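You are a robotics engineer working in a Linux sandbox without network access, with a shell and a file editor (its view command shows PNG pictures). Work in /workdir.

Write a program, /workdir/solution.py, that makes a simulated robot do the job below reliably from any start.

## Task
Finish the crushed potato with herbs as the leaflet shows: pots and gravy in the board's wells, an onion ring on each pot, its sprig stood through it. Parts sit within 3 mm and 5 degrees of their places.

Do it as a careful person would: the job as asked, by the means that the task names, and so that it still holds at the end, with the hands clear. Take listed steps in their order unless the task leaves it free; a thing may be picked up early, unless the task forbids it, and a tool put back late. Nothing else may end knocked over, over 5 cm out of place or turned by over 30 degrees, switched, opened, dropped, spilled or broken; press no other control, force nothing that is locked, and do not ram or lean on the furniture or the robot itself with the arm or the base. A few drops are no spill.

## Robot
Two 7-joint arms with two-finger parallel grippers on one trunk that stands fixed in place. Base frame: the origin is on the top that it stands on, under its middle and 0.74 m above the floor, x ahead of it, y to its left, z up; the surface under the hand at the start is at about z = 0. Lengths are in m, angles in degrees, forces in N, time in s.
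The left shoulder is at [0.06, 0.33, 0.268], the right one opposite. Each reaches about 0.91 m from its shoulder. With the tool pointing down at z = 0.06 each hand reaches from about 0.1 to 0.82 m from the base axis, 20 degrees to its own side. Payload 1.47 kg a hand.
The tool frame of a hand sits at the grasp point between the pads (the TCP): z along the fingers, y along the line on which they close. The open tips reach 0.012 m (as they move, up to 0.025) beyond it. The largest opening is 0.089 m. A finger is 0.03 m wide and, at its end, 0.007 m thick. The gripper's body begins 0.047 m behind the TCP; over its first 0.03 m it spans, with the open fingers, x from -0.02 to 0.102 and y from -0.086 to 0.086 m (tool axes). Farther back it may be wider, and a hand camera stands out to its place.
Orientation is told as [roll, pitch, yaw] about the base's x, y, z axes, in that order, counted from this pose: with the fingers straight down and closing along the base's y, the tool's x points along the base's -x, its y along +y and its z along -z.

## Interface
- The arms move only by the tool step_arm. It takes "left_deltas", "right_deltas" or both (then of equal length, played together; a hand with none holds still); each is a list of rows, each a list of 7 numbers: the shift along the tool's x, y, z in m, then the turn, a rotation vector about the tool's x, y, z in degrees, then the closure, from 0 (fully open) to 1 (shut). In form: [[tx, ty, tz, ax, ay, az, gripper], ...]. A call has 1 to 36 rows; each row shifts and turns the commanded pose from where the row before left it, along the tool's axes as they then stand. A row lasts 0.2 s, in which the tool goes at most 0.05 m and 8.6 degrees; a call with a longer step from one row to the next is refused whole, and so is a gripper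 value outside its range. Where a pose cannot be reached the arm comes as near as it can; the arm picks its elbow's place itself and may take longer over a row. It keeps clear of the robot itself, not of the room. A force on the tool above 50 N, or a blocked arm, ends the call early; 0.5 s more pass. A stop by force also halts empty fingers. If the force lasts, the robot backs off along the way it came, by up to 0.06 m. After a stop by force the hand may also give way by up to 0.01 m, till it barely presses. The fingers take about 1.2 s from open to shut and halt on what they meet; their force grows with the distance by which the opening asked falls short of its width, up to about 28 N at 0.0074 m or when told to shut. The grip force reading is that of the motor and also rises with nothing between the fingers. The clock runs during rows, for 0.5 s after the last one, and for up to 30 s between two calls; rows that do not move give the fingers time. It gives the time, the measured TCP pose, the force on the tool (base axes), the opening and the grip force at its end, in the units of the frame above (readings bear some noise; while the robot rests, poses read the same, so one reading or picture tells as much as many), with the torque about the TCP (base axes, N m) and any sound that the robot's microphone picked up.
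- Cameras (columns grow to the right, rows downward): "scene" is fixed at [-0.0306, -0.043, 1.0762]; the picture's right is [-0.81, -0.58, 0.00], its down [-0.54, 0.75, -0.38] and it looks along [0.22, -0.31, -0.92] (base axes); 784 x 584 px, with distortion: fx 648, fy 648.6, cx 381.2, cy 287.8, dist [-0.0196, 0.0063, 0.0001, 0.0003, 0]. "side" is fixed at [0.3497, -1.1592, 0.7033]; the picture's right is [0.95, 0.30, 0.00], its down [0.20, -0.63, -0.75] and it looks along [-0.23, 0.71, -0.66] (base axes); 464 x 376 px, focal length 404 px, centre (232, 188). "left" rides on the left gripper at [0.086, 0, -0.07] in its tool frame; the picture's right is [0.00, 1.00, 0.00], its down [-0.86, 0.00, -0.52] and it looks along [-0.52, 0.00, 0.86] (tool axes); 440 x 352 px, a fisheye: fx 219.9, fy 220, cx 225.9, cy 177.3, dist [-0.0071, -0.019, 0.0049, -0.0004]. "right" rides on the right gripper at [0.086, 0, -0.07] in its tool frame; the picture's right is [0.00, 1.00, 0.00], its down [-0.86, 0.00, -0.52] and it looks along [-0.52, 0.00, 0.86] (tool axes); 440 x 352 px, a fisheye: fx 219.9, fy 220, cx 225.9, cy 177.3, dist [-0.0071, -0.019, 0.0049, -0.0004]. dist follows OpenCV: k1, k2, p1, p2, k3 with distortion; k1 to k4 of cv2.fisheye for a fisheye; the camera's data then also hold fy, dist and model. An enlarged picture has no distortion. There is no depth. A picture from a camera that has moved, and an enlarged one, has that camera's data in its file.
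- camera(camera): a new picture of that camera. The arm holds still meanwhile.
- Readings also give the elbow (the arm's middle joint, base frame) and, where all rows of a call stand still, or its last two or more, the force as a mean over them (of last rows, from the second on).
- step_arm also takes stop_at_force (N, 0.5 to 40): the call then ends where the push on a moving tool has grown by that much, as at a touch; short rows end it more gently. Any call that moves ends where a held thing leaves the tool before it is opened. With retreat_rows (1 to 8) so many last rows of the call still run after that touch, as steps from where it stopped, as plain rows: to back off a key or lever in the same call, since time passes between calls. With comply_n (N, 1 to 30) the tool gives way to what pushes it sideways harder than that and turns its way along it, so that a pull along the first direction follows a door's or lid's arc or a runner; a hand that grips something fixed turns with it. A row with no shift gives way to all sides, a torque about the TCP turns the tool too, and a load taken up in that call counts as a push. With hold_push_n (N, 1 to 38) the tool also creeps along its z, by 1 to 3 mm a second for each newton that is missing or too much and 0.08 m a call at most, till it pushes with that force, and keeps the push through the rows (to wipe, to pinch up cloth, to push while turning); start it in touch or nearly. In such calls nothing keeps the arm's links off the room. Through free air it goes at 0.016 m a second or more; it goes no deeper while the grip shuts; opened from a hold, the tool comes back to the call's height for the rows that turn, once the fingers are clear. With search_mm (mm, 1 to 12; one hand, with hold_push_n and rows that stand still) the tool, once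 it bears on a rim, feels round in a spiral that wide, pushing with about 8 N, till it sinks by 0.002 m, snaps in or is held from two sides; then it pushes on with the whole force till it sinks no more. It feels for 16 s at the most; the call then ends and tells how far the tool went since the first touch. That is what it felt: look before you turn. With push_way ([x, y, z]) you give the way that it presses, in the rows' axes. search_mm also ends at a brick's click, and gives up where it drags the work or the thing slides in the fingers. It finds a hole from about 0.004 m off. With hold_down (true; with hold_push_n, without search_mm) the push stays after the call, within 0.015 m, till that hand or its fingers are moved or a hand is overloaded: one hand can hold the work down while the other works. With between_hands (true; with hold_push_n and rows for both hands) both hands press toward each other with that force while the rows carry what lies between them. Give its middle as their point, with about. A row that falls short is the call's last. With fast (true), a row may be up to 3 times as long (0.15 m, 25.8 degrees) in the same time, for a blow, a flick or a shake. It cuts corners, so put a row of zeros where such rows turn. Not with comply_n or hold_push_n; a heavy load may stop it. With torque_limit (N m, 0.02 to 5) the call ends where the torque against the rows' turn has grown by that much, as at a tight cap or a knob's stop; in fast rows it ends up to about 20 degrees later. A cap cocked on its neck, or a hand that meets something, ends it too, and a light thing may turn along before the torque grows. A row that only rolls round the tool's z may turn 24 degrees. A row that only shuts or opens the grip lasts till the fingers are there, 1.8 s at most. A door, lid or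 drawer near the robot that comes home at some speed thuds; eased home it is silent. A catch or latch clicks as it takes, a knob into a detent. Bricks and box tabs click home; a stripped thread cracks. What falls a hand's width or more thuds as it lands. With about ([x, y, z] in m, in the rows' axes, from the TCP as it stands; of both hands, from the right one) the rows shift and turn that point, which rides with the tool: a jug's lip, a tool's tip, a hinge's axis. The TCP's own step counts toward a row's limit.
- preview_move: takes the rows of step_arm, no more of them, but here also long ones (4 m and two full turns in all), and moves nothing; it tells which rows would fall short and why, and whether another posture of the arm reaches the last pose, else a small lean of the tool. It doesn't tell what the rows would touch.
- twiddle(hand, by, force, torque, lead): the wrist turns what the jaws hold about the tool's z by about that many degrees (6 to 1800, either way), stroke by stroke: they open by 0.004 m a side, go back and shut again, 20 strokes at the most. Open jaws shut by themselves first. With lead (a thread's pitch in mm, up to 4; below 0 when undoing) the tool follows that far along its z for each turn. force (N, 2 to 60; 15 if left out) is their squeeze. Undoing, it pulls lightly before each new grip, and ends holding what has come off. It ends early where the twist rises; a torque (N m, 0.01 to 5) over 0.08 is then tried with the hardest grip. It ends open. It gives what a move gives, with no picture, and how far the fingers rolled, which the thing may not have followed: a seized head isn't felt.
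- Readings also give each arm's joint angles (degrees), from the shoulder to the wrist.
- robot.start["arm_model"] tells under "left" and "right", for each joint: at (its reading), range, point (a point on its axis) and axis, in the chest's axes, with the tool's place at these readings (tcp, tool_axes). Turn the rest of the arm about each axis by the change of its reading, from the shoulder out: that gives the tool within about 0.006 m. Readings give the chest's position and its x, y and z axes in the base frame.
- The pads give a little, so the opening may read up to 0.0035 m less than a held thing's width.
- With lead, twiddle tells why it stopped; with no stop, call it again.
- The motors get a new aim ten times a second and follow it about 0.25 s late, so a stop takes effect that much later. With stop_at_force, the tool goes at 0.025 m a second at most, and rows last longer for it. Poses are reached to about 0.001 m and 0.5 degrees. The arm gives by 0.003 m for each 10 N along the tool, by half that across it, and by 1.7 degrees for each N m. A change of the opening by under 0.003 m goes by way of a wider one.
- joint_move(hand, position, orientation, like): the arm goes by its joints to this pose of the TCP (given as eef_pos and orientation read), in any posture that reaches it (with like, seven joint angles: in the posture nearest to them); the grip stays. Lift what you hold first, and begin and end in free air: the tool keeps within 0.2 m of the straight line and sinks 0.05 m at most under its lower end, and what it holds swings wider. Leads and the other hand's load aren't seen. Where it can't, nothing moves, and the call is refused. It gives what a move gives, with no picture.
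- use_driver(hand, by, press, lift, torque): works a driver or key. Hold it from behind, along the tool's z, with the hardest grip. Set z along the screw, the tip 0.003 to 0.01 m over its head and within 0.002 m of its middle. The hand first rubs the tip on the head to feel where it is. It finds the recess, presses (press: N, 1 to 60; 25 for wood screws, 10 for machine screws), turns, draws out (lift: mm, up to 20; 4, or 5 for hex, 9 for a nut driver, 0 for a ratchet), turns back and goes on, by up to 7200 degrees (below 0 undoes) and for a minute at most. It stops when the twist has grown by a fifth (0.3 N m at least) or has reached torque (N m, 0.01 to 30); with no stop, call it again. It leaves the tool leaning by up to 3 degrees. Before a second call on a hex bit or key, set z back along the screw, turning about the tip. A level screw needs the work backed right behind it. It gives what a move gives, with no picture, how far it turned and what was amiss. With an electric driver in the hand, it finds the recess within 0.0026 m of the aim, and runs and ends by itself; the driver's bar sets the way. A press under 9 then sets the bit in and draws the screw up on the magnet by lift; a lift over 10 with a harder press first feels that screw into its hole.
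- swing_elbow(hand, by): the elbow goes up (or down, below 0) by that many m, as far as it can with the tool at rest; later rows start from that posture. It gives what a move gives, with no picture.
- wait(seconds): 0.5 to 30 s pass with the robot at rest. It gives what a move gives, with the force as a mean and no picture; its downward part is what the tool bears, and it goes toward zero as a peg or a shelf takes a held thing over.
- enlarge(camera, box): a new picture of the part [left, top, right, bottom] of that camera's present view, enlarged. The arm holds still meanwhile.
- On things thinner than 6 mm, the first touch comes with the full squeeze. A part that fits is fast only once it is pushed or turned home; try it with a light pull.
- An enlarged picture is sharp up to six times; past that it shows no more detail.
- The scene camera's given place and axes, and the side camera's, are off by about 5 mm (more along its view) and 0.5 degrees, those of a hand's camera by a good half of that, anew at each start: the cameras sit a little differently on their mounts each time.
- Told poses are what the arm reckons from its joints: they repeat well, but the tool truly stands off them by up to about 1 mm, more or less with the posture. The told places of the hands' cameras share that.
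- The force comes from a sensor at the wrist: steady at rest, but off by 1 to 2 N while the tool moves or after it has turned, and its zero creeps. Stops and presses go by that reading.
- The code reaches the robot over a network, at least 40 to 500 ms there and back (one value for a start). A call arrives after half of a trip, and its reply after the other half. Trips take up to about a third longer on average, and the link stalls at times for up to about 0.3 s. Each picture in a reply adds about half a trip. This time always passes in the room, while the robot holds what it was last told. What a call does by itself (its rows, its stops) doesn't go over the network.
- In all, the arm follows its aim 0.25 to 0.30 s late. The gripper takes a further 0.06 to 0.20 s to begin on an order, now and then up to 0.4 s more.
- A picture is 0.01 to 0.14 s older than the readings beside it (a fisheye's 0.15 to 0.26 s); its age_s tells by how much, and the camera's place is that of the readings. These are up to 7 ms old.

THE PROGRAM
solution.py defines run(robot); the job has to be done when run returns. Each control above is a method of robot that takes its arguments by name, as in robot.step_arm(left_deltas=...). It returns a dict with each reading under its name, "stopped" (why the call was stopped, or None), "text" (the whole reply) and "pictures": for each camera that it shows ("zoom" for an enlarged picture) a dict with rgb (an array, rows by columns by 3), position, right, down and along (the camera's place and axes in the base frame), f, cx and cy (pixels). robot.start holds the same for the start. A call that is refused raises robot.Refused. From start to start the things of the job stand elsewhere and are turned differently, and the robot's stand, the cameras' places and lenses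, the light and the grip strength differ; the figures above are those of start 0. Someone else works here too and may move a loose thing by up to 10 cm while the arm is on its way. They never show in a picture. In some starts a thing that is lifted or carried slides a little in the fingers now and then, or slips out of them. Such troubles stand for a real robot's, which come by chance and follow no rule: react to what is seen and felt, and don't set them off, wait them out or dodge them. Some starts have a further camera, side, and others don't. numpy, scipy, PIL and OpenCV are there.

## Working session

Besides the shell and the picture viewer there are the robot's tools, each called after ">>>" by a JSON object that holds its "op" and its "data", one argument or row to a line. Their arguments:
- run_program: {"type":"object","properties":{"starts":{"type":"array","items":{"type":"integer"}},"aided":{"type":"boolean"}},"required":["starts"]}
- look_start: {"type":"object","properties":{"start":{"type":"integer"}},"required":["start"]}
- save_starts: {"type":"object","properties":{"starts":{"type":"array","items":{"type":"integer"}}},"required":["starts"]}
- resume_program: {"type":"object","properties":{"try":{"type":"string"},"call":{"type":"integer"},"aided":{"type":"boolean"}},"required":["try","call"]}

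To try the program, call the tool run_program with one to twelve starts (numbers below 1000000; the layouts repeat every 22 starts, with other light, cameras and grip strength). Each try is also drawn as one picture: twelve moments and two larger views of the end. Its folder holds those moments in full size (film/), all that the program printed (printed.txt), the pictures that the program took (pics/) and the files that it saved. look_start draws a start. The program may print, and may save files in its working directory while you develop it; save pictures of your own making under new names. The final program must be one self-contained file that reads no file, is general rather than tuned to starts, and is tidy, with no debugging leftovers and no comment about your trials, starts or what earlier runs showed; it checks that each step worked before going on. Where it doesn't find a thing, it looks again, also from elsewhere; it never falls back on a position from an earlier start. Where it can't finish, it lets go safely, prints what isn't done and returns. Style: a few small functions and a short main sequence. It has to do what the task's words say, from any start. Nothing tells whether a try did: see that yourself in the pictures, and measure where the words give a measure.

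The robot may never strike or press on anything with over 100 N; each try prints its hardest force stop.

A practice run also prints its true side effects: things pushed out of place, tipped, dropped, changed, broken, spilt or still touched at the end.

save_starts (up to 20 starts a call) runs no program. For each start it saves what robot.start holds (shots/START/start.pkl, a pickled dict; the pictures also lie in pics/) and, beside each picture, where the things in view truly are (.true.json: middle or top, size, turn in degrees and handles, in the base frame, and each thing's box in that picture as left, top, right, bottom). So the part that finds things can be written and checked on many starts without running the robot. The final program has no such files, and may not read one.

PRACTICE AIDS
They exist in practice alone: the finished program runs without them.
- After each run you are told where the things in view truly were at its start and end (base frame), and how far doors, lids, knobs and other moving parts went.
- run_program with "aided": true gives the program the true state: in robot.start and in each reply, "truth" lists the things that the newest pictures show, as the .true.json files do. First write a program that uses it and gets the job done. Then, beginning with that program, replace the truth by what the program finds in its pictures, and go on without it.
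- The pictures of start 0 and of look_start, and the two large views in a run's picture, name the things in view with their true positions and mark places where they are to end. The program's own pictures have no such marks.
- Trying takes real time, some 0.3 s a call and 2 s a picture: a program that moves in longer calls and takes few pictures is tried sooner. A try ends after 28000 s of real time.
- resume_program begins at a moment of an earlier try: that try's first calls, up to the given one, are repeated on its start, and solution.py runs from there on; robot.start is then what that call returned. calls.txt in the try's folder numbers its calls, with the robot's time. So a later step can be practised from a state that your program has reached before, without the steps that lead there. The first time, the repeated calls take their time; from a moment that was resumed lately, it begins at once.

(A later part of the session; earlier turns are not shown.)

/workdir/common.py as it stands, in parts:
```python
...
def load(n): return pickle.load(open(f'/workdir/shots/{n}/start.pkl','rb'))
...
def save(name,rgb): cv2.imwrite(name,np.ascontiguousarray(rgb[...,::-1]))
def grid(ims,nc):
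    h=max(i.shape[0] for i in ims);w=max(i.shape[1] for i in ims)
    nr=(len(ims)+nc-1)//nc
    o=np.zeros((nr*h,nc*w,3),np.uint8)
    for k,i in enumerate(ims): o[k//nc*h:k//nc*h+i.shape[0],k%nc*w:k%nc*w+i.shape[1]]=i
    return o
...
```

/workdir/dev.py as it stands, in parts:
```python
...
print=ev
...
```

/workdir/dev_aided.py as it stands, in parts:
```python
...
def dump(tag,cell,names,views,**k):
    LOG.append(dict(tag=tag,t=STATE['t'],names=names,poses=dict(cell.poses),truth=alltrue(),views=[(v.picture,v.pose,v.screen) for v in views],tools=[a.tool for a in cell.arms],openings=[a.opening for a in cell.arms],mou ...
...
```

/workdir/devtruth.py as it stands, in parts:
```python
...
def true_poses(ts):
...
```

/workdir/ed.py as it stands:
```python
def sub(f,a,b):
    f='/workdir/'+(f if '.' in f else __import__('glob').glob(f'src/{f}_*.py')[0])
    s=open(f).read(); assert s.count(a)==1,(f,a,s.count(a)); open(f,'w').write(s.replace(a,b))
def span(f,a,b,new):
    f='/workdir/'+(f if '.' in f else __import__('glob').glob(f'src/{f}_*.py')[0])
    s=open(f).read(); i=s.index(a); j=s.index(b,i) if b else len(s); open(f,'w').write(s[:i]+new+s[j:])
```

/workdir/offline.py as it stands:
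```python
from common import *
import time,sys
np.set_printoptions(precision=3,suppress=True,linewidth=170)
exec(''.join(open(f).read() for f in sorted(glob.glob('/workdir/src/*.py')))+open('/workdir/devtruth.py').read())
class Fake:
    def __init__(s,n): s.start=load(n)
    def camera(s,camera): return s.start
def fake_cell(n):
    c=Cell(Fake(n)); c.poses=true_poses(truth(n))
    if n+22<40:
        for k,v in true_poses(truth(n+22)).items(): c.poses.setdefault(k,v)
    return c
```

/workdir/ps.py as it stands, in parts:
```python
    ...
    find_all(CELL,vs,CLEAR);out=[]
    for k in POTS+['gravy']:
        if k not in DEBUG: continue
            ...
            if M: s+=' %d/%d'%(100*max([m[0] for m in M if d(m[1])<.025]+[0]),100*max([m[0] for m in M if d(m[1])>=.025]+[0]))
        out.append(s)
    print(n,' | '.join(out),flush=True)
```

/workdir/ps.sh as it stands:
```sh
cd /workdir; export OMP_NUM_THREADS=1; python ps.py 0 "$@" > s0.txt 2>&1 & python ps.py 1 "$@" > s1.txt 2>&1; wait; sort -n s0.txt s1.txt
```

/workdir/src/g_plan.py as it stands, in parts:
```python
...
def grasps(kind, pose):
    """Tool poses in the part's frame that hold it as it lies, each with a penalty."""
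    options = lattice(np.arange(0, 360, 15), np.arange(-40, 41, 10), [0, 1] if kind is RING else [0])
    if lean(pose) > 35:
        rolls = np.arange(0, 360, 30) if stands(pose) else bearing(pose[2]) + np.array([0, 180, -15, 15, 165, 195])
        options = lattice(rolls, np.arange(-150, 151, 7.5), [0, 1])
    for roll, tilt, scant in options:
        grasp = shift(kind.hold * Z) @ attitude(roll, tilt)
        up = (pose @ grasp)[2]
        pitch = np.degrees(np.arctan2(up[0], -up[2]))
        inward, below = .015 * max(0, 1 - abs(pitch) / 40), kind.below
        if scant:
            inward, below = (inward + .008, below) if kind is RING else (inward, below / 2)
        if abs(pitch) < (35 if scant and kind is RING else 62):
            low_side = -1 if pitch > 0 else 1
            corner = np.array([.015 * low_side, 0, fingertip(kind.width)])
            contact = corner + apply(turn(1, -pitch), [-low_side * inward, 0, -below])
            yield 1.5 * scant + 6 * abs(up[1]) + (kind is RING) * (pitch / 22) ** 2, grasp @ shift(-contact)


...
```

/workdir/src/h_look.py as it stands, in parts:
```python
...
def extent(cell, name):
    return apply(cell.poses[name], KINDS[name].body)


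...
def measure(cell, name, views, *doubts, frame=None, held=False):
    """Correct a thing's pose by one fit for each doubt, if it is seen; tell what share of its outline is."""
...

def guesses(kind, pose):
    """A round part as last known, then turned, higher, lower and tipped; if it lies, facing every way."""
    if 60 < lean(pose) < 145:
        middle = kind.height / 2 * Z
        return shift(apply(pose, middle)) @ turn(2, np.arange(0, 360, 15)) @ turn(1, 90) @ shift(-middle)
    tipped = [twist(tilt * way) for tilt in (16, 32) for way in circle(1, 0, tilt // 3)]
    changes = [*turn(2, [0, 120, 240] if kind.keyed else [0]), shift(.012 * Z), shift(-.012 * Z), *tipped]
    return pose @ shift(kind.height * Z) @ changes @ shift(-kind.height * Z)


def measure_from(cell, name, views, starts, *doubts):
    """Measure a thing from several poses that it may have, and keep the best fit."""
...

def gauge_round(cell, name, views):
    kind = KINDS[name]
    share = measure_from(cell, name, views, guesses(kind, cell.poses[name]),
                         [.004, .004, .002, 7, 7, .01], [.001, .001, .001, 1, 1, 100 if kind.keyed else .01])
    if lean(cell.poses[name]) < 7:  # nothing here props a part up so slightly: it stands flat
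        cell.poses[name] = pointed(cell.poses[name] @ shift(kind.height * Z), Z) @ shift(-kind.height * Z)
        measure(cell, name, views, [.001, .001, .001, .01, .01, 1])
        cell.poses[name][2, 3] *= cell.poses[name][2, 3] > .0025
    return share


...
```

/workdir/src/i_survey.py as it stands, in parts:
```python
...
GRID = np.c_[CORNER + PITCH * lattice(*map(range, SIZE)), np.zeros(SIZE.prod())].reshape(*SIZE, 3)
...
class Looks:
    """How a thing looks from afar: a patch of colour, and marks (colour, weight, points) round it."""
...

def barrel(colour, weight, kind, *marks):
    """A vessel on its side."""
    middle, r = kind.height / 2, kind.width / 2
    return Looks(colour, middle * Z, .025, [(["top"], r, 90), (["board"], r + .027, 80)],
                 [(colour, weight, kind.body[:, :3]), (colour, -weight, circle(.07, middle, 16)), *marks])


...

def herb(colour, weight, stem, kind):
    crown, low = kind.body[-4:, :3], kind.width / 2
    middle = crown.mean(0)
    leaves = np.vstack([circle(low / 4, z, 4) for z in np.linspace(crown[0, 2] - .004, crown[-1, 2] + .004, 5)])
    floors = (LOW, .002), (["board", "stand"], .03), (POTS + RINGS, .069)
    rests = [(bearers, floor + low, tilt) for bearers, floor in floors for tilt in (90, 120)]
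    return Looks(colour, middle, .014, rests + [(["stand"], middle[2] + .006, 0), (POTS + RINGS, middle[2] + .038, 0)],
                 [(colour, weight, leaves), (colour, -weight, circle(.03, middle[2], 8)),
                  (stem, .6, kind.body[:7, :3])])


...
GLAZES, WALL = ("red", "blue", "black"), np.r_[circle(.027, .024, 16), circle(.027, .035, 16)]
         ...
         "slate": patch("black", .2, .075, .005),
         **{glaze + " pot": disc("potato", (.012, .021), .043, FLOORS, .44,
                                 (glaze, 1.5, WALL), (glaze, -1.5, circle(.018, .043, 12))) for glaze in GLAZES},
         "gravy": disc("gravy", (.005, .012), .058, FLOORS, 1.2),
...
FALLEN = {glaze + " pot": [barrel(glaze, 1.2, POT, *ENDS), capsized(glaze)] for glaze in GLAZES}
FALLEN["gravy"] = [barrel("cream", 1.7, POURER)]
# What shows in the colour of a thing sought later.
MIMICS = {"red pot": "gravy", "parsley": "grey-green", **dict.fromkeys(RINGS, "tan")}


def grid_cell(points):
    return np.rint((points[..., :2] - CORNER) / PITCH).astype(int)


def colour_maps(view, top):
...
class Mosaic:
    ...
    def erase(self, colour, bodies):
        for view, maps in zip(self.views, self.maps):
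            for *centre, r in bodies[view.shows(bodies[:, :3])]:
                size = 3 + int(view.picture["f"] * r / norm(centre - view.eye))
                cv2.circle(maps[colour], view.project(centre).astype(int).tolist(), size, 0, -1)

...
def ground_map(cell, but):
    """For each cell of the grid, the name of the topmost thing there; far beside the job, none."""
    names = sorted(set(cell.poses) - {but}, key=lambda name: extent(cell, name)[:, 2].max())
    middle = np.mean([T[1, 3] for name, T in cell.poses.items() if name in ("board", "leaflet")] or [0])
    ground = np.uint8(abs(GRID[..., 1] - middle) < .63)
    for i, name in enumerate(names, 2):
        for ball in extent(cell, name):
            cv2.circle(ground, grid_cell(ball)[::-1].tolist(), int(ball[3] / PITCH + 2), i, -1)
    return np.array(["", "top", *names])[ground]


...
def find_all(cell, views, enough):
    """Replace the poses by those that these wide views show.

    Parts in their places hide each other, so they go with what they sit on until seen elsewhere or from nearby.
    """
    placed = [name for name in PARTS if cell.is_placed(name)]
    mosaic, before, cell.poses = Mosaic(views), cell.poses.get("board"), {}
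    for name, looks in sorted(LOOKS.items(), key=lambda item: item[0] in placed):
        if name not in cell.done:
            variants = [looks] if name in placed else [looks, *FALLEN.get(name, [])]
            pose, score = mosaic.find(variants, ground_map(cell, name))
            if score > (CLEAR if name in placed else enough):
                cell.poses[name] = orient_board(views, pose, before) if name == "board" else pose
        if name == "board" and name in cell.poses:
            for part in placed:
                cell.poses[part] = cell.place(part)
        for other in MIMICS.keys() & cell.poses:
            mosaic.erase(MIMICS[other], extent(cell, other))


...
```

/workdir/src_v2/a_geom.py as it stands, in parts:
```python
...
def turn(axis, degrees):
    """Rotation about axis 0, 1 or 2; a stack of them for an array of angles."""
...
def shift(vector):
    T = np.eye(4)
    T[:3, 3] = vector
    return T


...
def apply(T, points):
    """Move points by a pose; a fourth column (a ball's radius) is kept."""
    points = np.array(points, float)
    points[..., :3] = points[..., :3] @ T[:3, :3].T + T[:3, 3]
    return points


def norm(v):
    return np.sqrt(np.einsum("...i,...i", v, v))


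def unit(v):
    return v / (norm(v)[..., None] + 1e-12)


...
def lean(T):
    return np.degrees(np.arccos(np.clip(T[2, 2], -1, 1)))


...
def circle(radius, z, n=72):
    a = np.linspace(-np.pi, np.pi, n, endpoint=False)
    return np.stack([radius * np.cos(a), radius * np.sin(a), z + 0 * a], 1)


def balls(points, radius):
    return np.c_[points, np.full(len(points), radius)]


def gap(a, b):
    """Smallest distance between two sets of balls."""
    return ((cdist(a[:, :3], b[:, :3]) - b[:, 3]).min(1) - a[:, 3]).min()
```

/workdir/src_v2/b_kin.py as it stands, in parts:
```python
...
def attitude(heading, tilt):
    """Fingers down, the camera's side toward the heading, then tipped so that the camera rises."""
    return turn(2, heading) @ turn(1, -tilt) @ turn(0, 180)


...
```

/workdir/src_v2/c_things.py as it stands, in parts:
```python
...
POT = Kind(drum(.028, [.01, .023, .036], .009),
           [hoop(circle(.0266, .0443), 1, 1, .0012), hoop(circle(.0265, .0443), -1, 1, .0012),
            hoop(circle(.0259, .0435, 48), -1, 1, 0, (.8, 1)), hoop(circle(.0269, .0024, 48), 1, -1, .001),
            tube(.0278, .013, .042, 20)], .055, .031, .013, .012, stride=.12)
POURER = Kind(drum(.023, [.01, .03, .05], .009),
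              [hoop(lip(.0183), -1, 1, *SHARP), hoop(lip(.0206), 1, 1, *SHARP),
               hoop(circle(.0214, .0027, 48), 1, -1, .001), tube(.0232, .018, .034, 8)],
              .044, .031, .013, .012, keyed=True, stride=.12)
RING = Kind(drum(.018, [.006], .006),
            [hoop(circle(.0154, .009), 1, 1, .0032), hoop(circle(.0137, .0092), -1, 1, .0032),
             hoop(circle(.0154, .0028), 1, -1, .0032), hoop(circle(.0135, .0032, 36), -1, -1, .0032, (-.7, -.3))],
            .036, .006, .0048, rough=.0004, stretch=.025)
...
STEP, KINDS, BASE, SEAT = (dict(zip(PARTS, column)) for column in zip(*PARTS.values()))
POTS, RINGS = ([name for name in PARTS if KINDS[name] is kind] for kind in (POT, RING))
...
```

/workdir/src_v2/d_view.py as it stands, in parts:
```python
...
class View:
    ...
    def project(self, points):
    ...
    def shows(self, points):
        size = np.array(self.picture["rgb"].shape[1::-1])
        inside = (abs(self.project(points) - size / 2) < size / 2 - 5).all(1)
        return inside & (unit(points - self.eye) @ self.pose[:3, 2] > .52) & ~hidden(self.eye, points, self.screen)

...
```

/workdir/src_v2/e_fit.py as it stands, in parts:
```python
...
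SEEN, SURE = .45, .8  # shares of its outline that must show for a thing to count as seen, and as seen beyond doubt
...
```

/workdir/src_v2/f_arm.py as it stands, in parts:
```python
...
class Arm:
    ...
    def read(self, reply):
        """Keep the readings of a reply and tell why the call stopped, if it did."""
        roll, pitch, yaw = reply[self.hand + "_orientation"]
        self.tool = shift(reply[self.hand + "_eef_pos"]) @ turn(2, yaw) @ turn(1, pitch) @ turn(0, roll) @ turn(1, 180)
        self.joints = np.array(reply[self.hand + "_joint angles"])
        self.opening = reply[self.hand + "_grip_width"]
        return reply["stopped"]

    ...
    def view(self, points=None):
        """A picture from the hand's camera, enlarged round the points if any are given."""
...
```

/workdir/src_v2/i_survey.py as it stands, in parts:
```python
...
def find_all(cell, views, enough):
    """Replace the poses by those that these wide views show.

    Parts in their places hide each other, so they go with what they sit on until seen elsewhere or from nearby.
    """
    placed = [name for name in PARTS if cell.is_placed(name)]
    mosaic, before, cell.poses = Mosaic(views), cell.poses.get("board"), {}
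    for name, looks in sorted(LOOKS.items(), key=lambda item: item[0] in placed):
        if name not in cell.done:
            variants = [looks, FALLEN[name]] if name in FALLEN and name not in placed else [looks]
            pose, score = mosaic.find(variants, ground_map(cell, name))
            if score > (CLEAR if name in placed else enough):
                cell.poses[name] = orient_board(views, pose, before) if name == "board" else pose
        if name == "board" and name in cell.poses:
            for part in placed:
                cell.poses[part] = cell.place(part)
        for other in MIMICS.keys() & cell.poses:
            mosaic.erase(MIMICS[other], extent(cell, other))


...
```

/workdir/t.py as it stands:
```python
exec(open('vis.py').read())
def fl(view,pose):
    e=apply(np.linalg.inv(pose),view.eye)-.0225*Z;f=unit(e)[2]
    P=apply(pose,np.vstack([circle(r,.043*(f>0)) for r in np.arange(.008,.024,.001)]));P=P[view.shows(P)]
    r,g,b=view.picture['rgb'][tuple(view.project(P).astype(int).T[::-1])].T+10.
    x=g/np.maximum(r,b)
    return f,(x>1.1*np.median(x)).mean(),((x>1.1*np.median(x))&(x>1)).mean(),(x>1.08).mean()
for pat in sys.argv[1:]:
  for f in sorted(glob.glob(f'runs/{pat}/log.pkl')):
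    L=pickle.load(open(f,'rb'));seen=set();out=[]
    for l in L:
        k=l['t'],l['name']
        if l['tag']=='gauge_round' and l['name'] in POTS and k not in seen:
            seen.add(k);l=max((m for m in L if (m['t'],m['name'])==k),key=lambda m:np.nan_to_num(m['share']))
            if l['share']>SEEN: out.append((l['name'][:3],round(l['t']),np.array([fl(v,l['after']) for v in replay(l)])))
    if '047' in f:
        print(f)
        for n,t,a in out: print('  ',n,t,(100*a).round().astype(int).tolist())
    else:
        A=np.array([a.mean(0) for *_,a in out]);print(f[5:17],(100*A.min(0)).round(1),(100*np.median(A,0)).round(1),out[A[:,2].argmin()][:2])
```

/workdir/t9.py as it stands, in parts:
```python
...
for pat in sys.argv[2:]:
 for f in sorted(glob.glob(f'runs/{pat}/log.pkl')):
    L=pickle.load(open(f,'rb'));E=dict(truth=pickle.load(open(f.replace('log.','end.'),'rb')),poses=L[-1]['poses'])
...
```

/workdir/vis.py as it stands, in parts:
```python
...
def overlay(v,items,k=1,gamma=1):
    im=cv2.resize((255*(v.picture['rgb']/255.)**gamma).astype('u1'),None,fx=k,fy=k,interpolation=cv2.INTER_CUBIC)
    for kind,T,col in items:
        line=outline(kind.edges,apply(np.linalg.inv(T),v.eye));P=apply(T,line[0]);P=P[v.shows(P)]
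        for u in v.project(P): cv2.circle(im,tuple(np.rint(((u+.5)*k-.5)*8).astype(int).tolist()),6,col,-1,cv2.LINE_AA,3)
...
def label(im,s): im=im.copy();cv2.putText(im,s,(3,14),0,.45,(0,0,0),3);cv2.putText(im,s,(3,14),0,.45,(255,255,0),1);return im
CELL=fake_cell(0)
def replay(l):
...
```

```bash
cd /workdir && python - <<'E'
from ed import *
span('t.py','    x=g/np.maximum','for pat in','''    x=np.log(g/r);p=x-np.maximum(np.roll(x,2),np.roll(x,-2))
    r,g,b=cv2.blur(view.picture['rgb'],(3,3))[tuple(view.project(P).astype(int).T[::-1])].T+20.
    x=np.log(g/r);q=x-np.maximum(np.roll(x,2),np.roll(x,-2))
    return f,(p>.1).mean(),(q>.06).mean(),(q>.1).mean()
''')
sub('t.py',"(100*a).round().astype(int).tolist()","(100*a).round(1).tolist()")
sub('t.py',"for n,t,a in out: print(","for n,t,a in out:\n          if a[:,0].min()<.8 or a[:,2].min()<.02: print(")
E
python t.py '043_*' '045_*' > o1.txt & python t.py '047_*' > o2.txt; wait; cat o1.txt o2.txt
```

```text
043_start135 [79.7  3.4  4.1  2.3] [91.4  7.   8.9  6.3] ('bla', 986)
043_start136 [79.8  4.4  4.6  3.3] [91.3  7.4  8.3  6.2] ('bla', 1218)
043_start137 [81.2  3.3  4.   2.2] [91.   6.5  8.7  6. ] ('bla', 872)
043_start138 [79.7  4.2  4.4  2.6] [91.   6.7  8.3  6. ] ('blu', 1250)
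043_start139 [76.5  4.6  4.7  3.1] [91.5  6.7  8.3  5.8] ('bla', 1207)
043_start140 [-7.8  1.8  2.5  1.2] [91.5  6.9  8.7  6.3] ('bla', 208)
043_start141 [87.5  4.2  4.5  2.8] [91.8  6.9  9.3  6. ] ('bla', 796)
043_start142 [79.7  4.6  4.7  3.1] [91.9  7.9  9.5  7.4] ('bla', 1067)
045_start143 [79.7  4.3  4.8  2.8] [91.   6.6  8.6  5.8] ('bla', 1123)
045_start144 [78.1  6.   5.7  3.5] [91.5  7.7  9.4  6.9] ('bla', 768)
045_start145 [82.5  4.2  4.8  3.3] [91.3  6.3  7.8  5.5] ('bla', 887)
045_start146 [78.6  4.   4.2  2.6] [91.3  7.2  8.7  6.2] ('bla', 1038)
045_start147 [83.4  3.9  4.6  2.7] [90.9  7.3  9.3  6.8] ('bla', 824)
045_start148 [83.5  4.5  4.4  3. ] [90.9  7.   8.9  6.5] ('bla', 1042)
045_start149 [84.2  6.4  7.9  5.9] [91.   7.1  9.3  6.5] ('bla', 177)
045_start150 [86.6  3.1  3.7  2.2] [91.9  7.2  8.7  6.9] ('bla', 846)
runs/047_start155/log.pkl
   red 137 [[-61.2, 6.8, 7.7, 4.5], [12.2, 0.5, 0.0, 0.0]]
   blu 373 [[-68.9, 0.5, 0.3, 0.0], [23.8, 0.2, 0.3, 0.0]]
   bla 709 [[-68.5, 8.2, 9.4, 6.9], [-38.9, 4.3, 6.2, 2.3]]
   bla 836 [[89.1, 0.0, 0.0, 0.0], [88.9, 0.0, 0.0, 0.0]]
   blu 941 [[-63.9, 0.2, 0.1, 0.0], [-54.2, 0.1, 0.2, 0.0]]
runs/047_start156/log.pkl
   red 267 [[14.9, 5.6, 6.9, 4.5], [37.6, 3.1, 4.0, 1.5]]
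   bla 403 [[18.1, 0.0, 0.0, 0.0], [-50.4, 0.0, 0.0, 0.0]]
   blu 524 [[-64.1, 0.6, 0.3, 0.1], [50.6, 4.1, 4.9, 2.8]]
   red 724 [[-67.9, 9.6, 10.8, 8.1], [-69.7, 6.5, 8.5, 5.3]]
   red 795 [[-49.1, 8.3, 9.9, 7.1], [-48.0, 6.8, 8.3, 6.0]]
   red 1078 [[-77.5, 0.0, 0.1, 0.0], [-68.7, 0.0, 0.0, 0.0]]
   red 1165 [[49.6, 0.9, 0.9, 0.3], [-34.9, 4.4, 5.7, 2.8]]
   red 1281 [[92.8, 0.0, 0.0, 0.0], [91.4, 0.1, 0.0, 0.0]]
runs/047_start157/log.pkl
   red 139 [[65.5, 6.2, 7.5, 5.2], [25.2, 3.0, 3.6, 1.8]]
   bla 290 [[-50.8, 0.0, 0.0, 0.0], [-12.0, 0.0, 0.0, 0.0]]
   blu 406 [[-63.3, 2.4, 0.5, 0.0], [-9.4, 3.3, 1.0, 0.2]]
   red 570 [[-71.6, 7.4, 9.5, 7.3], [-72.6, 7.5, 8.9, 7.0]]
   red 642 [[63.6, 9.4, 10.4, 8.6], [-14.7, 2.3, 2.2, 1.3]]
   bla 768 [[-8.5, 0.0, 0.0, 0.0], [15.1, 0.5, 0.0, 0.0]]
   bla 856 [[-8.1, 0.1, 0.2, 0.0], [-49.0, 0.0, 0.0, 0.0]]
   blu 939 [[35.2, 5.3, 5.7, 3.4], [-55.9, 0.3, 0.1, 0.0]]
runs/047_start158/log.pkl
   red 124 [[-49.4, 3.9, 1.2, 0.3], [-50.4, 1.5, 0.4, 0.0]]
   bla 274 [[-64.8, 2.0, 0.7, 0.0], [-51.8, 0.1, 0.1, 0.0]]
   blu 416 [[-63.4, 6.6, 7.9, 5.0], [-50.0, 3.7, 4.5, 2.3]]
   red 606 [[-69.7, 0.0, 0.0, 0.0], [-75.7, 1.6, 0.3, 0.0]]
   red 671 [[-63.3, 5.8, 1.6, 0.2], [38.2, 4.9, 6.5, 3.0]]
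   bla 751 [[-73.5, 0.0, 0.0, 0.0], [-71.5, 0.1, 0.0, 0.0]]
   bla 827 [[-6.8, 6.0, 3.1, 0.2], [-32.9, 0.2, 0.0, 0.0]]
   blu 956 [[-72.2, 8.2, 9.4, 6.9], [-71.2, 6.2, 8.4, 5.5]]
   blu 1026 [[60.0, 7.1, 8.1, 6.3], [-17.3, 0.0, 0.0, 0.0]]
```

```bash
cd /workdir && python - <<'E'
from ed import *
span('h','def guesses','    tipped =','''def guesses(kind, pose):
    """A round part as last known, then turned, higher, lower and tipped; if fallen, facing every way and down."""
    if lean(pose) > 60:
        middle, ways = kind.height / 2 * Z, [turn(1, 180), *turn(2, np.arange(0, 360, 15)) @ turn(1, 90)]
        return shift(apply(pose, middle)) @ ways @ shift(-middle)
''')
sub('h','def gauge_round','''def is_reversed(views, pose):
    """Whether a pot's two ends are mixed up in this pose: herbs speckle its top, while its foot is plain."""
    votes = 0
    for view in views:
        facing = unit(view.eye - apply(pose, POT.height / 2 * Z)) @ pose[:3, 2]
        end = apply(pose, np.vstack([circle(r, .043 * (facing > 0)) for r in np.arange(.008, .024, .001)]))
        u, v = view.project(end[view.shows(end)]).astype(int).T
        green = np.log(cv2.blur(view.picture["rgb"], (3, 3))[v, u] + 20.) @ (Y - X)
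        specks = green > .1 + np.maximum(np.roll(green, 2), np.roll(green, -2))
        votes += facing ** 3 * (specks - .009).sum()
    return votes < -.05


def gauge_round''')
sub('h','''    if lean(cell.poses[name]) < 7:''','''    if kind is POT and share > SEEN and is_reversed(views, cell.poses[name]):
        cell.poses[name] = cell.poses[name] @ shift(kind.height * Z) @ turn(1, 180)
        measure(cell, name, views, [.001, .001, .001, 3, 3, .01])
    if lean(cell.poses[name]) < 7:''')
sub('g','''    for roll, tilt, scant in options:
        grasp = shift(kind.hold * Z) @ attitude(roll, tilt)''','''    hold = kind.height - kind.hold if kind is POT and lean(pose) > 145 else kind.hold
    for roll, tilt, scant in options:
        grasp = shift(hold * Z) @ attitude(roll, tilt)''')
span('i','MIMICS =','\n\n\ndef grid_cell','''MIMICS = {"gravy": ["red pot"], "grey-green": ["parsley"], "tan": RINGS, "potato": POTS}''')
sub('i','''        for other in MIMICS.keys() & cell.poses:
            mosaic.erase(MIMICS[other], extent(cell, other))''','''        for colour, others in MIMICS.items():
            for other in cell.poses.keys() & others:
                mosaic.erase(colour, extent(cell, other))''')
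sub('i','''FLOORS, .44,
                                 (glaze, 1.5, WALL), (glaze, -1.5, circle(.018, .043, 12)))''','''FLOORS, .27,
                                 (glaze, 2.4, WALL), (glaze, -2.4, circle(.018, .043, 12)))''')
E
time bash ps.sh '047_* 045_start149 041_start12*' "155.0 155.1 155.2 155.3 155.4 156.0 156.1 156.2 156.3 156.6 156.8 157.1 157.2 157.3 158.1 158.2 149.1 149.2 149.3 149.4 149.7 123.0 123.1 123.2 123.3 123.7 128.0 129.0"
```

```text
123.0 red(0) 97/22 0/132 42/0 | bla(0) 110/12 172/56 0/149 | blu(0) 100/22 152/130 47/0 | gra(0) 77/33 0/46
123.1 bla(0) 101/10 185/47 0/148 | blu(0) 107/23 149/130 52/0 | gra(0) 80/35 0/40
123.2 blu(0) 99/1 154/96 50/0 | gra(0) 71/38 0/13
123.3 blu(0) 0/4
128.0 red(0) 73/23 158/15 24/0 | bla(0) 101/10 0/158 0/133 | blu(0) 100/23 153/151 37/0 | gra(0) 95/29 0/31
129.0 red(0) 64/22 156/137 13/0 | bla(0) 105/9 172/55 62/109 | blu(0) 103/22 160/0 44/0 | gra(0) 76/23 0/32
149.1 blu(180) 0/6 31/16 67/0 | gra(0) 85/37 0/45
149.2 blu(180) 0/22 25/0 73/0 | gra(0) 87/38 0/35
149.3 red(14) 87/13 | blu(180) 0/7 28/19 69/23 | gra(0) 78/35 0/32
149.4 red(14) 102/37 184/157 70/25 | blu(180) 0/22 25/0 72/1 | gra(0) 85/35 0/33
149.7 red(180) 0/34 | blu(180) 0/21 27/16 70/18 | gra(0) 68/43 0/43
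155.0 red(0) 80/24 164/129 40/0 | bla(0) 94/16 0/58 0/137 | blu(0) 87/24 0/153 24/0 | gra(0) 95/29 0/32
155.1 red(0) 53/3 144/138 0/0 | bla(90) 0/12 54/51 102/139 | blu(90) 0/4 33/0 61/0 | gra(0) 91/31 0/25
155.2 red(0) 56/5 142/138 2/3 | bla(90) 0/26 53/40 97/139 | blu(90) 0/4 43/16 64/0 | gra(0) 91/29 0/33
155.3 red(0) 52/3 146/147 0/5 | bla(90) 0/23 51/44 101/141 | blu(90) 0/16 71/14 70/3 | gra(0) 89/32 0/30
155.4 blu(90) 32/1 131/48 61/0 | gra(0) 86/30 0/30
156.0 red(0) 62/24 146/147 1/0 | bla(0) 109/13 164/51 0/159 | blu(0) 123/24 156/150 68/0 | gra(0) 60/23 0/29
156.1 red(90) 0/36 134/9 75/0 | bla(0) 114/9 0/169 0/165 | blu(0) 129/24 156/149 75/0 | gra(0) 79/24 0/20
156.2 red(0) 64/22 148/16 8/3 | bla(0) 99/9 0/41 0/155 | blu(179) 0/22 63/0 120/0 | gra(0) 77/22 0/27
156.3 red(0) 67/23 161/141 12/0 | bla(0) 96/8 0/45 0/160 | blu(179) 0/23 58/39 115/0 | gra(0) 79/25 0/23
156.6 blu(179) 0/1 60/0 107/0 | gra(0) 71/24 0/32
156.8 blu(179) 0/20 51/28 111/0 | gra(0) 78/33 0/30
157.1 red(0) 73/4 144/138 14/2 | bla(90) 0/42 89/57 106/134 | blu(90) 0/22 123/80 79/33 | gra(0) 93/32 0/13
157.2 red(0) 72/6 139/132 11/0 | bla(90) 38/14 90/49 102/135 | blu(90) 0/22 109/65 78/34 | gra(0) 86/33 0/31
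157.3 bla(90) 45/22 108/48 95/129 | blu(90) 0/23 109/63 76/34 | gra(0) 88/28 0/15
158.1 red(180) 0/22 83/36 128/0 | bla(179) 0/19 55/52 112/151 | blu(0) 0/119 0/161 0/60 | gra(0) 93/29 0/16
158.2 red(180) 0/22 83/27 125/0 | bla(179) 0/16 73/45 135/136 | blu(0) 0/121 0/160 0/63 | gra(0) 88/27 0/46
real	4m19.882s
user	7m59.898s
sys	0m2.193s
```

```bash
cd /workdir && python - <<'E'
from ed import *
span('i','def barrel','def herb','''def barrel(colour, weight, kind):
    """A vessel on its side or on its head."""
    middle, r = kind.height / 2, kind.width / 2
    return Looks(colour, middle * Z, .025, [(["top"], r, 90), (["board"], r + .027, 80)],
                 [(colour, weight, kind.body[:, :3]), (colour, -weight, circle(.07, middle, 16))])


''')
span('i','ENDS =','# What shows','''FALLEN = {"gravy": barrel("cream", 1.7, POURER), **{glaze + " pot": barrel(glaze, 2, POT) for glaze in GLAZES}}
''')
sub('i','variants = [looks] if name in placed else [looks, *FALLEN.get(name, [])]','variants = [looks, FALLEN[name]] if name in FALLEN and name not in placed else [looks]')
sub('i','MIMICS = {"gravy"','MIMICS = {"black": ["slate"], "gravy"')
sub('i','''FLOORS, .27,
                                 (glaze, 2.4, WALL), (glaze, -2.4,''','''FLOORS, .3,
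                                 (glaze, 2.5, WALL), (glaze, -2.5,''')
sub('ps.py',"        out.append(s)","            if M and i: s+=' [%d]'%(1e3*norm((middle(max(M,key=lambda m:m[0])[1],t)-t['centre'])[:2]))\n        out.append(s)")
E
time bash ps.sh '047_* 045_start149 04[013]_*' "155.1 155.2 155.3 155.4 156.1 156.2 156.3 156.6 157.1 157.2 157.3 158.1 158.2 149.1 149.2 149.3 124.1 140.1"
```

```text
124.1 red(90) 39/26 125/35 [3] | bla(0) 113/8 0/91 [404] | blu(0) 111/26 54/26 [11] | gra(0) 91/30 0/32 [668]
140.1 bla(90) 0/21 117/97 [8] | blu(0) 94/1 15/0 [6] | gra(0) 70/33 0/46 [618]
149.1 blu(180) 0/6 63/37 [10] | gra(0) 85/37 0/45 [476]
149.2 blu(180) 0/25 54/0 [11] | gra(0) 87/38 0/35 [475]
149.3 red(14) 90/14 | blu(180) 0/7 58/43 [10] | gra(0) 78/35 0/32 [668]
155.1 red(0) 57/3 7/39 [195] | bla(90) 0/11 102/96 [4] | blu(90) 0/1 67/0 [10] | gra(0) 91/31 0/25 [667]
155.2 red(0) 59/6 14/40 [199] | bla(90) 0/32 97/78 [5] | blu(90) 0/1 73/0 [12] | gra(0) 91/29 0/33 [424]
155.3 red(0) 56/3 9/38 [190] | bla(90) 0/9 99/87 [9] | blu(90) 0/1 68/36 [8] | gra(0) 89/32 0/30 [752]
155.4 blu(90) 33/1 62/0 [15] | gra(0) 86/30 0/30 [764]
156.1 red(90) 0/38 120/29 [2] | bla(0) 120/6 41/69 [372] | blu(0) 136/26 62/49 [8] | gra(0) 79/24 0/20 [659]
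156.2 red(0) 68/25 23/38 [399] | bla(0) 105/5 0/80 [372] | blu(179) 0/25 118/3 [4] | gra(0) 77/22 0/27 [485]
156.3 red(0) 71/25 26/33 [399] | bla(0) 101/8 0/88 [377] | blu(179) 0/25 111/76 [4] | gra(0) 79/25 0/23 [471]
156.6 blu(179) 0/1 112/0 [7] | gra(0) 71/24 0/32 [631]
157.1 red(0) 77/4 27/40 [129] | bla(90) 0/44 122/107 [3] | blu(90) 0/23 89/46 [8] | gra(0) 93/25 0/13 [561]
157.2 red(0) 76/6 29/31 [131] | bla(90) 40/14 113/94 [2] | blu(90) 0/23 92/45 [14] | gra(0) 86/23 0/31 [546]
157.3 bla(90) 47/24 109/92 [2] | blu(90) 0/24 84/45 [11] | gra(0) 88/24 0/15 [554]
158.1 red(180) 0/25 150/21 [2] | bla(179) 0/8 104/99 [10] | blu(0) 0/125 0/52 [207] | gra(0) 93/29 0/16 [187]
158.2 red(180) 0/25 150/27 [3] | bla(179) 0/4 135/86 [2] | blu(0) 0/128 0/53 [214] | gra(0) 88/27 0/46 [714]
real	2m8.597s
user	4m8.018s
sys	0m1.286s
```

```bash
cd /workdir && python - <<'E'
from ed import *
sub('ps.py',"        out.append(s)","""            F=[m for m in M if d(m[1])>=.025]
            if F and k=='black pot':
                p=middle(max(F,key=lambda m:m[0])[1],t);P=true_poses(l['truth']);g={o:gap(balls([p],0),apply(P[o],KINDS[o].body)) for o in P};o=min(g,key=g.get);s+=' <%s %d %s>'%(o,1e3*g[o],p.round(2))
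        out.append(s)""")
sub('ps.py',"    for k in POTS+['gravy']:","    for k in ['black pot']:")
E
time bash ps.sh '047_* 04[013]_*' "155.1 155.2 156.2 157.1 157.2 157.3 158.1 158.2 124.1 140.1"
```

```text
124.1 bla(0) 113/8 <second ring 18 [ 0.17 -0.19  0.02]> 0/91 [404] <blue pot 73 [ 0.05 -0.01  0.03]>
140.1 bla(90) 0/21 <board 10 [ 0.21 -0.42  0.04]> 117/97 [8] <gravy 200 [0.04 0.01 0.03]>
155.1 bla(90) 0/11 <board 23 [ 0.22 -0.38  0.05]> 102/96 [4] <gravy 135 [0.04 0.01 0.03]>
155.2 bla(90) 0/32 <black pot 24 [ 0.31 -0.04  0.02]> 97/78 [5] <gravy 129 [0.05 0.01 0.03]>
156.2 bla(0) 105/5 <second ring 15 [ 0.32 -0.54  0.02]> 0/80 [372] <gravy 111 [ 0.05 -0.01  0.03]>
157.1 bla(90) 0/44 <black pot 21 [0.38 0.13 0.02]> 122/107 [3] <basil 149 [0.05 0.   0.03]>
157.2 bla(90) 40/14 <board 11 [0.21 0.02 0.04]> 113/94 [2] <basil 150 [0.04 0.   0.03]>
157.3 bla(90) 47/24 <red pot 6 [0.25 0.18 0.04]> 109/92 [2] <board 153 [0.04 0.02 0.03]>
158.1 bla(179) 0/8 <third ring 23 [ 0.15 -0.06  0.02]> 104/99 [10] <third ring 67 [ 0.04 -0.    0.03]>
158.2 bla(179) 0/4 <second ring 11 [ 0.32 -0.29  0.02]> 135/86 [2] <third ring 65 [ 0.05 -0.    0.03]>
real	0m53.897s
user	1m43.818s
sys	0m0.805s
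```

```bash
cd /workdir && python - <<'E'
from ed import *
span('h','def guesses','    tipped =','''def fallen_poses(kind, pose):
    """A vessel lying every way, then on its head at several heights."""
    middle, lying = kind.height / 2 * Z, turn(2, np.arange(0, 360, 15)) @ turn(1, 90)
    capsized = [shift(-drop * Z) @ turn(1, 180) for drop in (0, .005, .014)]
    return shift(apply(pose, middle)) @ [*lying, *capsized] @ shift(-middle)


def standing_poses(kind, pose):
    """A round part as last known, then turned, higher, lower and tipped."""
''')
span('h','def gauge_round','    if kind is POT and share','''def gauge_round(cell, name, views):
    kind, pose, share = KINDS[name], cell.poses[name], 0
    fine = [.001, .001, .001, 1, 1, 100 if kind.keyed else .01]
    if lean(pose) < 60:
        share = measure_from(cell, name, views, standing_poses(kind, pose), [.004, .004, .002, 7, 7, .01], fine)
    if share <= SEEN and kind is not RING:
        share = measure_from(cell, name, views, fallen_poses(kind, pose), [.006, .006, .006, 7, 7, .01], fine)
''')
sub('i','ground = np.uint8(abs(GRID[..., 1] - middle) < .63)','ground = np.uint8((abs(GRID[..., 1] - middle) < .63) & (norm(GRID) > .095))')
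sub('i','far beside the job, none.','far beside the job and at the trunk, none.')
E
cat > t.py <<'E'
exec(open('vis.py').read())
ims=[]
for pat in sys.argv[2:]:
  for f in sorted(glob.glob(f'runs/{pat}/log.pkl')):
    L=pickle.load(open(f,'rb'));seen=set()
    for l in L:
        k=l['t'],l['name'];n=l['name']
        if l['tag']=='gauge_round' and n in POTS+['gravy'] and k not in seen:
            seen.add(k);b=max((m for m in L if (m['t'],m['name'])==k),key=lambda m:np.nan_to_num(m['share']))
            if lean(l['poses'][n])<60 and b['share']>.6 or '156' in f and l['t']>1500 or '149' in f and l['t']>700: continue
            vs=replay(l);p=CELL.poses[n];s=gauge_round(CELL,n,vs);T=CELL.poses[n]
            txt='%s %d %s %.2f>%.2f lean %d>%d'%(f[14:17],l['t'],n[:3],b['share'],s,lean(p),lean(T))
            pair=[]
            for v in vs:
                im=overlay(v,[(KINDS[n],T,(255,0,0))],1,.8);a,c=v.project(apply(T,[[0,0,.0225],[0,0,.06]])).astype(int).tolist();cv2.arrowedLine(im,a,c,(0,255,0),3);pair.append(cv2.resize(im,(140,140),interpolation=cv2.INTER_AREA))
            ims.append(label(np.hstack(pair),txt))
pickle.dump(ims,open(sys.argv[1],'wb'))
E
export OMP_NUM_THREADS=1; time (python t.py r0.pkl '047_start15[57]' 043_start140 & python t.py r1.pkl '047_start15[68]' 041_start124; wait); python -c "
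from common import *
import pickle
save('v1.png',grid(pickle.load(open('r0.pkl','rb'))+pickle.load(open('r1.pkl','rb')),6))"
```

```text
Still running in the background as job /tmp/bash_jobs.1000/95b80eeaad61 (pid 985).
```

View /workdir/v1.png

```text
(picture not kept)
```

```bash
cat /tmp/bash_jobs.1000/95b80eeaad61/std*
```

```text
real	9m46.035s
user	16m28.143s
sys	0m17.459s
```

View /workdir/v1.png

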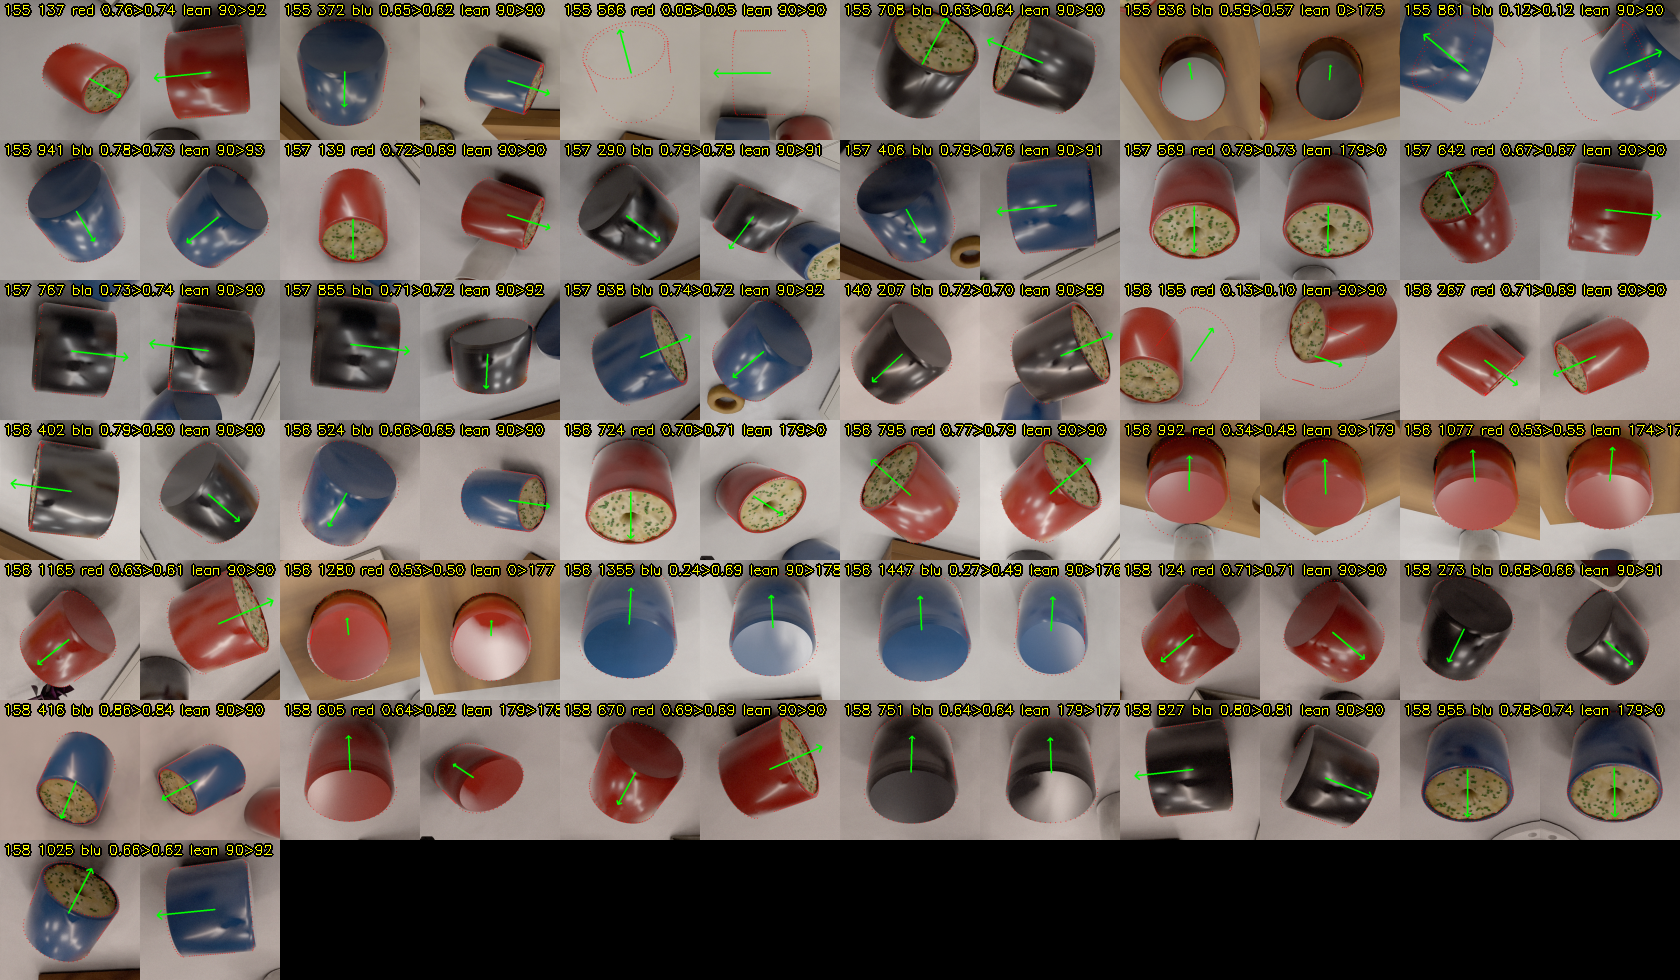

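```bash
cd /workdir && awk '$2>262 && $2<280' runs/047_start155/calls.txt; grep -c 'fell short' runs/0[34]*/events.txt | grep -v ':0'; cat src/b_kin.py; cat > solution.py <<'E'
def run(robot):
    print(robot.start['text'])
    for h in ('left','right'):
        if robot.start[h+'_grip_width']<.07:
            print(robot.preview_move(**{h+'_deltas':[[0,0,.01,0,0,0,1]]*3})['text'])
E
```

```text
108 262.7 s joint_move
109 263.9 s joint_move
110 265.0 s joint_move
111 266.1 s joint_move
112 267.3 s joint_move
113 268.4 s step_arm
114 269.2 s step_arm
115 271.5 s step_arm
116 272.3 s step_arm
117 273.8 s step_arm
118 275.3 s step_arm
119 277.8 s joint_move
120 279.5 s joint_move
runs/045_start149/events.txt:3
runs/047_start155/events.txt:6
# ---------------------------------------------------------------- the robot's build

UPPER_ARM, FOREARM, WRIST = np.array([[.0525, 0, .293], [-.0775, 0, .3425], [-.076, 0, .2468]])
LOWEST = np.array([-175, -80, -175, -3, -175, -95, -175])
HIGHEST = np.array([175, 118, 175, 181, 175, 178, 175])
PARKED = np.array([-90., -10, 0, 110, 0, 80, 0])
OPEN = .089
MOUNT = shift([.0863, 0, -.0704]) @ turn(1, -31.14) @ turn(2, 90)
FARTHEST = .68  # how far ahead the arms may go: the top ends at a wall
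TRUNK = np.r_[balls(lattice([0], [0], [.02, .06]), .05),
              balls(lattice([-.03, 0, .03, .055], [-.012, .012], [.105]), .024),
              balls(lattice([-.07], [0], np.arange(0, 1, .04)), .04),
              balls(lattice([.06], [-.33, .33], np.arange(0, .2, .03)), .052),
              balls(lattice([.06], [-.33, .33], [-.025]), .072)]
KEEP_OUT = balls(lattice([.06], [-.33, .33], np.linspace(.05, .2, 6)), np.tile([.086] * 3 + [.072] * 3, 2))


def attitude(heading, tilt):
    """Fingers down, the camera's side toward the heading, then tipped so that the camera rises."""
    return turn(2, heading) @ turn(1, -tilt) @ turn(0, 180)


def fingertip(opening):
    """How far the tips reach beyond the TCP at this opening."""
    return np.interp(opening, [0, .02, .036, .058, .075, OPEN], [.0245, .025, .0245, .0217, .0175, .012])


def hand_balls(opening):
    y, tip = opening / 2 + .004, fingertip(opening)
    return np.r_[balls(lattice([-.011, 0, .011], [-y, y], tip - np.array([.004, .016, .028])), .004),
                 balls(lattice([0], [-y - .006, y + .006], [tip - .045]), .016),
                 balls(lattice([0], [-y - .017, y + .017], [tip - .07, tip - .09]), .021),
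                 balls(lattice([0], [-.035, 0, .035], [-.09]), .03),
                 balls(lattice([0], [-.012, .012], [-.12, -.15]), .042),
                 balls(lattice([-.04], [-.012, .012], [-.102, -.125]), .02),
                 balls(np.linspace(MOUNT[:3, 3] - .006 * Z, [.04, 0, -.125], 4), [.024, .012, .012, .012])]


def shoulder(side):
    return np.array([.06, .33 * side, .268])


def forward(side, joints):
    """The tool's pose and balls round the links. side is 1 for left, -1 for right."""
    q = joints * np.resize([-side, 1], 7)
    housing = shift(shoulder(side)) @ turn(2, q[0]) @ turn(1, q[1])
    upper = housing @ turn(2, q[2])
    fore = upper @ shift(UPPER_ARM) @ turn(1, q[3])
    wrist = fore @ shift(FOREARM) @ turn(2, q[4]) @ turn(1, q[5])
    links = np.r_[apply(housing, [[0, .07, 0, .068], [0, .065, .06, .062], [0, .055, .115, .06]]),
                  apply(upper, [[0, 0, 0, .085], [0, 0, .1, .08], [0, 0, .2, .06]]),
                  apply(fore, [[0, 0, 0, .09], [-.06, 0, .06, .075], [-.0775, 0, .13, .055],
                               [-.0775, 0, .2, .05], [-.0775, 0, .27, .065], [-.0775, 0, .3425, .075]]),
                  apply(wrist, [[-.076, 0, z, .045] for z in (-.01, .03, .07)])]
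    return wrist @ shift(WRIST) @ turn(2, q[6] + 180), links


def postures(side, tool):
    """Joint angles that give this tool pose, solved for a fan of last-joint angles."""
    q7, branch = lattice(np.arange(-135, 136, 3), [1, -1]).T
    wrist = tool @ turn(2, 180 - q7) @ shift(-WRIST)
    d = np.einsum("nji,nj->ni", wrist[:, :3, :3], wrist[:, :3, 3] - shoulder(side))
    a, b = norm(UPPER_ARM), norm(FOREARM)
    with np.errstate(invalid="ignore"):
        q4 = np.degrees(np.arccos(UPPER_ARM @ FOREARM / (a * b))
                        + np.arccos(((d * d).sum(1) - a * a - b * b) / (2 * a * b)))
        v = turn(1, -q4)[:, :3, :3] @ UPPER_ARM + FOREARM
        q6 = wrap(np.degrees(branch * np.arccos(v[:, 2] / norm(d[:, ::2]))) - bearing(d[:, ::-2]))
    q5 = wrap(bearing(v) - bearing(np.einsum("nij,nj->ni", turn(1, q6)[:, :3, :3], d)))
    R = wrist @ turn(1, -q6) @ turn(2, -q5) @ turn(1, -q4)
    s = -np.sign(R[:, 2, :1])
    q1, q3 = bearing(s * R[:, :2, 2]), bearing(s * R[:, 2, :2] * [-1, 1])
    q2 = s[:, 0] * np.degrees(np.arccos(np.clip(R[:, 2, 2], -1, 1)))
    q = np.stack([q1, q2, q3, q4, q5, q6, q7], 1) * np.resize([-side, 1], 7)
    return q[((q > LOWEST + 4) & (q < HIGHEST - 4)).all(1)]


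def strain(q):
    """How awkward postures are: twisted, near a joint's end, low in the elbow, stretched out or folded up."""
    room, dip, bend = np.minimum(q - LOWEST, HIGHEST - q), abs(q[..., 1:2]), q[..., 3:4]
    excess = np.concatenate([1.5 - room / 12, dip / 20 - 3, 3 - bend / 22, bend / 5 - 33], -1)
    return ((q[..., ::2] / [150, 60, 110, 130]) ** 2).sum(-1) + (np.maximum(0, excess) ** 2).sum(-1)
```

>>> {"op": "resume_program", "data": {
  "try": "045_start149",
  "call": 235,
  "aided": true
}}

```text
start 149: the program ran to its end; ended at 541 s after 1 calls; force stops 0; side effects: tp pot red is still touched; picture: runs/048_start149/film.png
truly, at the start (base frame, m): tasting board middle [0.215, 0.038, 0.015], turned -88.0 degrees; red potato pot middle [0.42, 0.361, 0.023], turned 16.0 degrees; onion ring middle [0.408, -0.336, 0.006], turned 130.0 degrees; parsley sprig middle [0.274, -0.479, 0.017], turned 13.0 degrees; black potato pot middle [0.359, 0.018, 0.023], turned 68.0 degrees; onion ring middle [0.207, -0.458, 0.006], turned -76.0 degrees; purple basil sprig middle [0.208, -0.216, 0.022], turned -140.0 degrees; blue potato pot middle [0.362, 0.208, 0.023], turned -152.0 degrees; onion ring middle [0.069, -0.195, 0.006], turned -12.0 degrees; rosemary sprig middle [0.307, -0.215, 0.058], turned -94.0 degrees; gravy pourer middle [0.17, 0.311, 0.03], turned 113.0 degrees; leaflet middle [0.533, -0.027, 0.133], turned -94.0 degrees; herb stand middle [0.302, -0.272, 0.014], turned -94.0 degrees; garnish slate middle [0.204, -0.281, 0.003], turned -86.0 degrees
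truly, at the end (base frame, m): tasting board middle [0.215, 0.038, 0.015], turned -88.0 degrees; red potato pot middle [0.323, 0.312, 0.065], turned 44.0 degrees; onion ring middle [0.408, -0.336, 0.006], turned 130.0 degrees; parsley sprig middle [0.274, -0.479, 0.017], turned 13.0 degrees; black potato pot middle [0.214, 0.073, 0.041], turned 54.0 degrees; onion ring middle [0.207, -0.458, 0.006], turned -76.0 degrees; purple basil sprig middle [0.208, -0.216, 0.022], turned -140.0 degrees; blue potato pot middle [0.365, 0.318, 0.023], turned 159.0 degrees; onion ring middle [0.069, -0.195, 0.006], turned -12.0 degrees; rosemary sprig middle [0.307, -0.215, 0.058], turned -94.0 degrees; gravy pourer middle [0.17, 0.311, 0.03], turned 113.0 degrees; sea salt box middle [0.077, -0.785, 0.009], turned -84.0 degrees; gravy stock box middle [0.177, -0.775, 0.009], turned -84.0 degrees; herb rub tin middle [0.277, -0.78, 0.009], turned -90.0 degrees; leaflet middle [0.533, -0.027, 0.133], turned -94.0 degrees
clock: 541.1
left_eef_pos: [0.3219, 0.3102, 0.0801]
left_orientation: [0.8, -19.9, -133.8]
left_wrist_force: [-4.5, -1.2, 15.0]
left_ft_torque: [-0.22, -0.27, -0.07]
left_grip_width: 0.0559
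left_grip_force: 27.9
left_joint angles: [0.1, -13.3, -5.5, 157.1, 15.7, 51.8, 29.7]
left_elbow: [0.0439, 0.3348, 0.5651]
right_eef_pos: [0.0608, -0.7573, 0.3354]
right_orientation: [0.0, -0.2, 90.2]
right_wrist_force: [0.2, -0.1, -0.2]
right_ft_torque: [0.01, 0.03, 0.0]
right_grip_width: 0.0888
right_grip_force: 0.0
right_joint angles: [-86.7, -9.9, -2.8, 109.9, -0.5, 80.2, 0.4]
right_elbow: [0.057, -0.3311, 0.566]
left joints allow a turn about the tool's z of: [210.0, -150.0]
chest position: [0.0001, -0.0001, 0.2681]
chest axes: [[1.0, 0.0, 0.0002], [0.0, 1.0, 0.0001], [-0.0002, -0.0001, 1.0]]
every row is in reach
```

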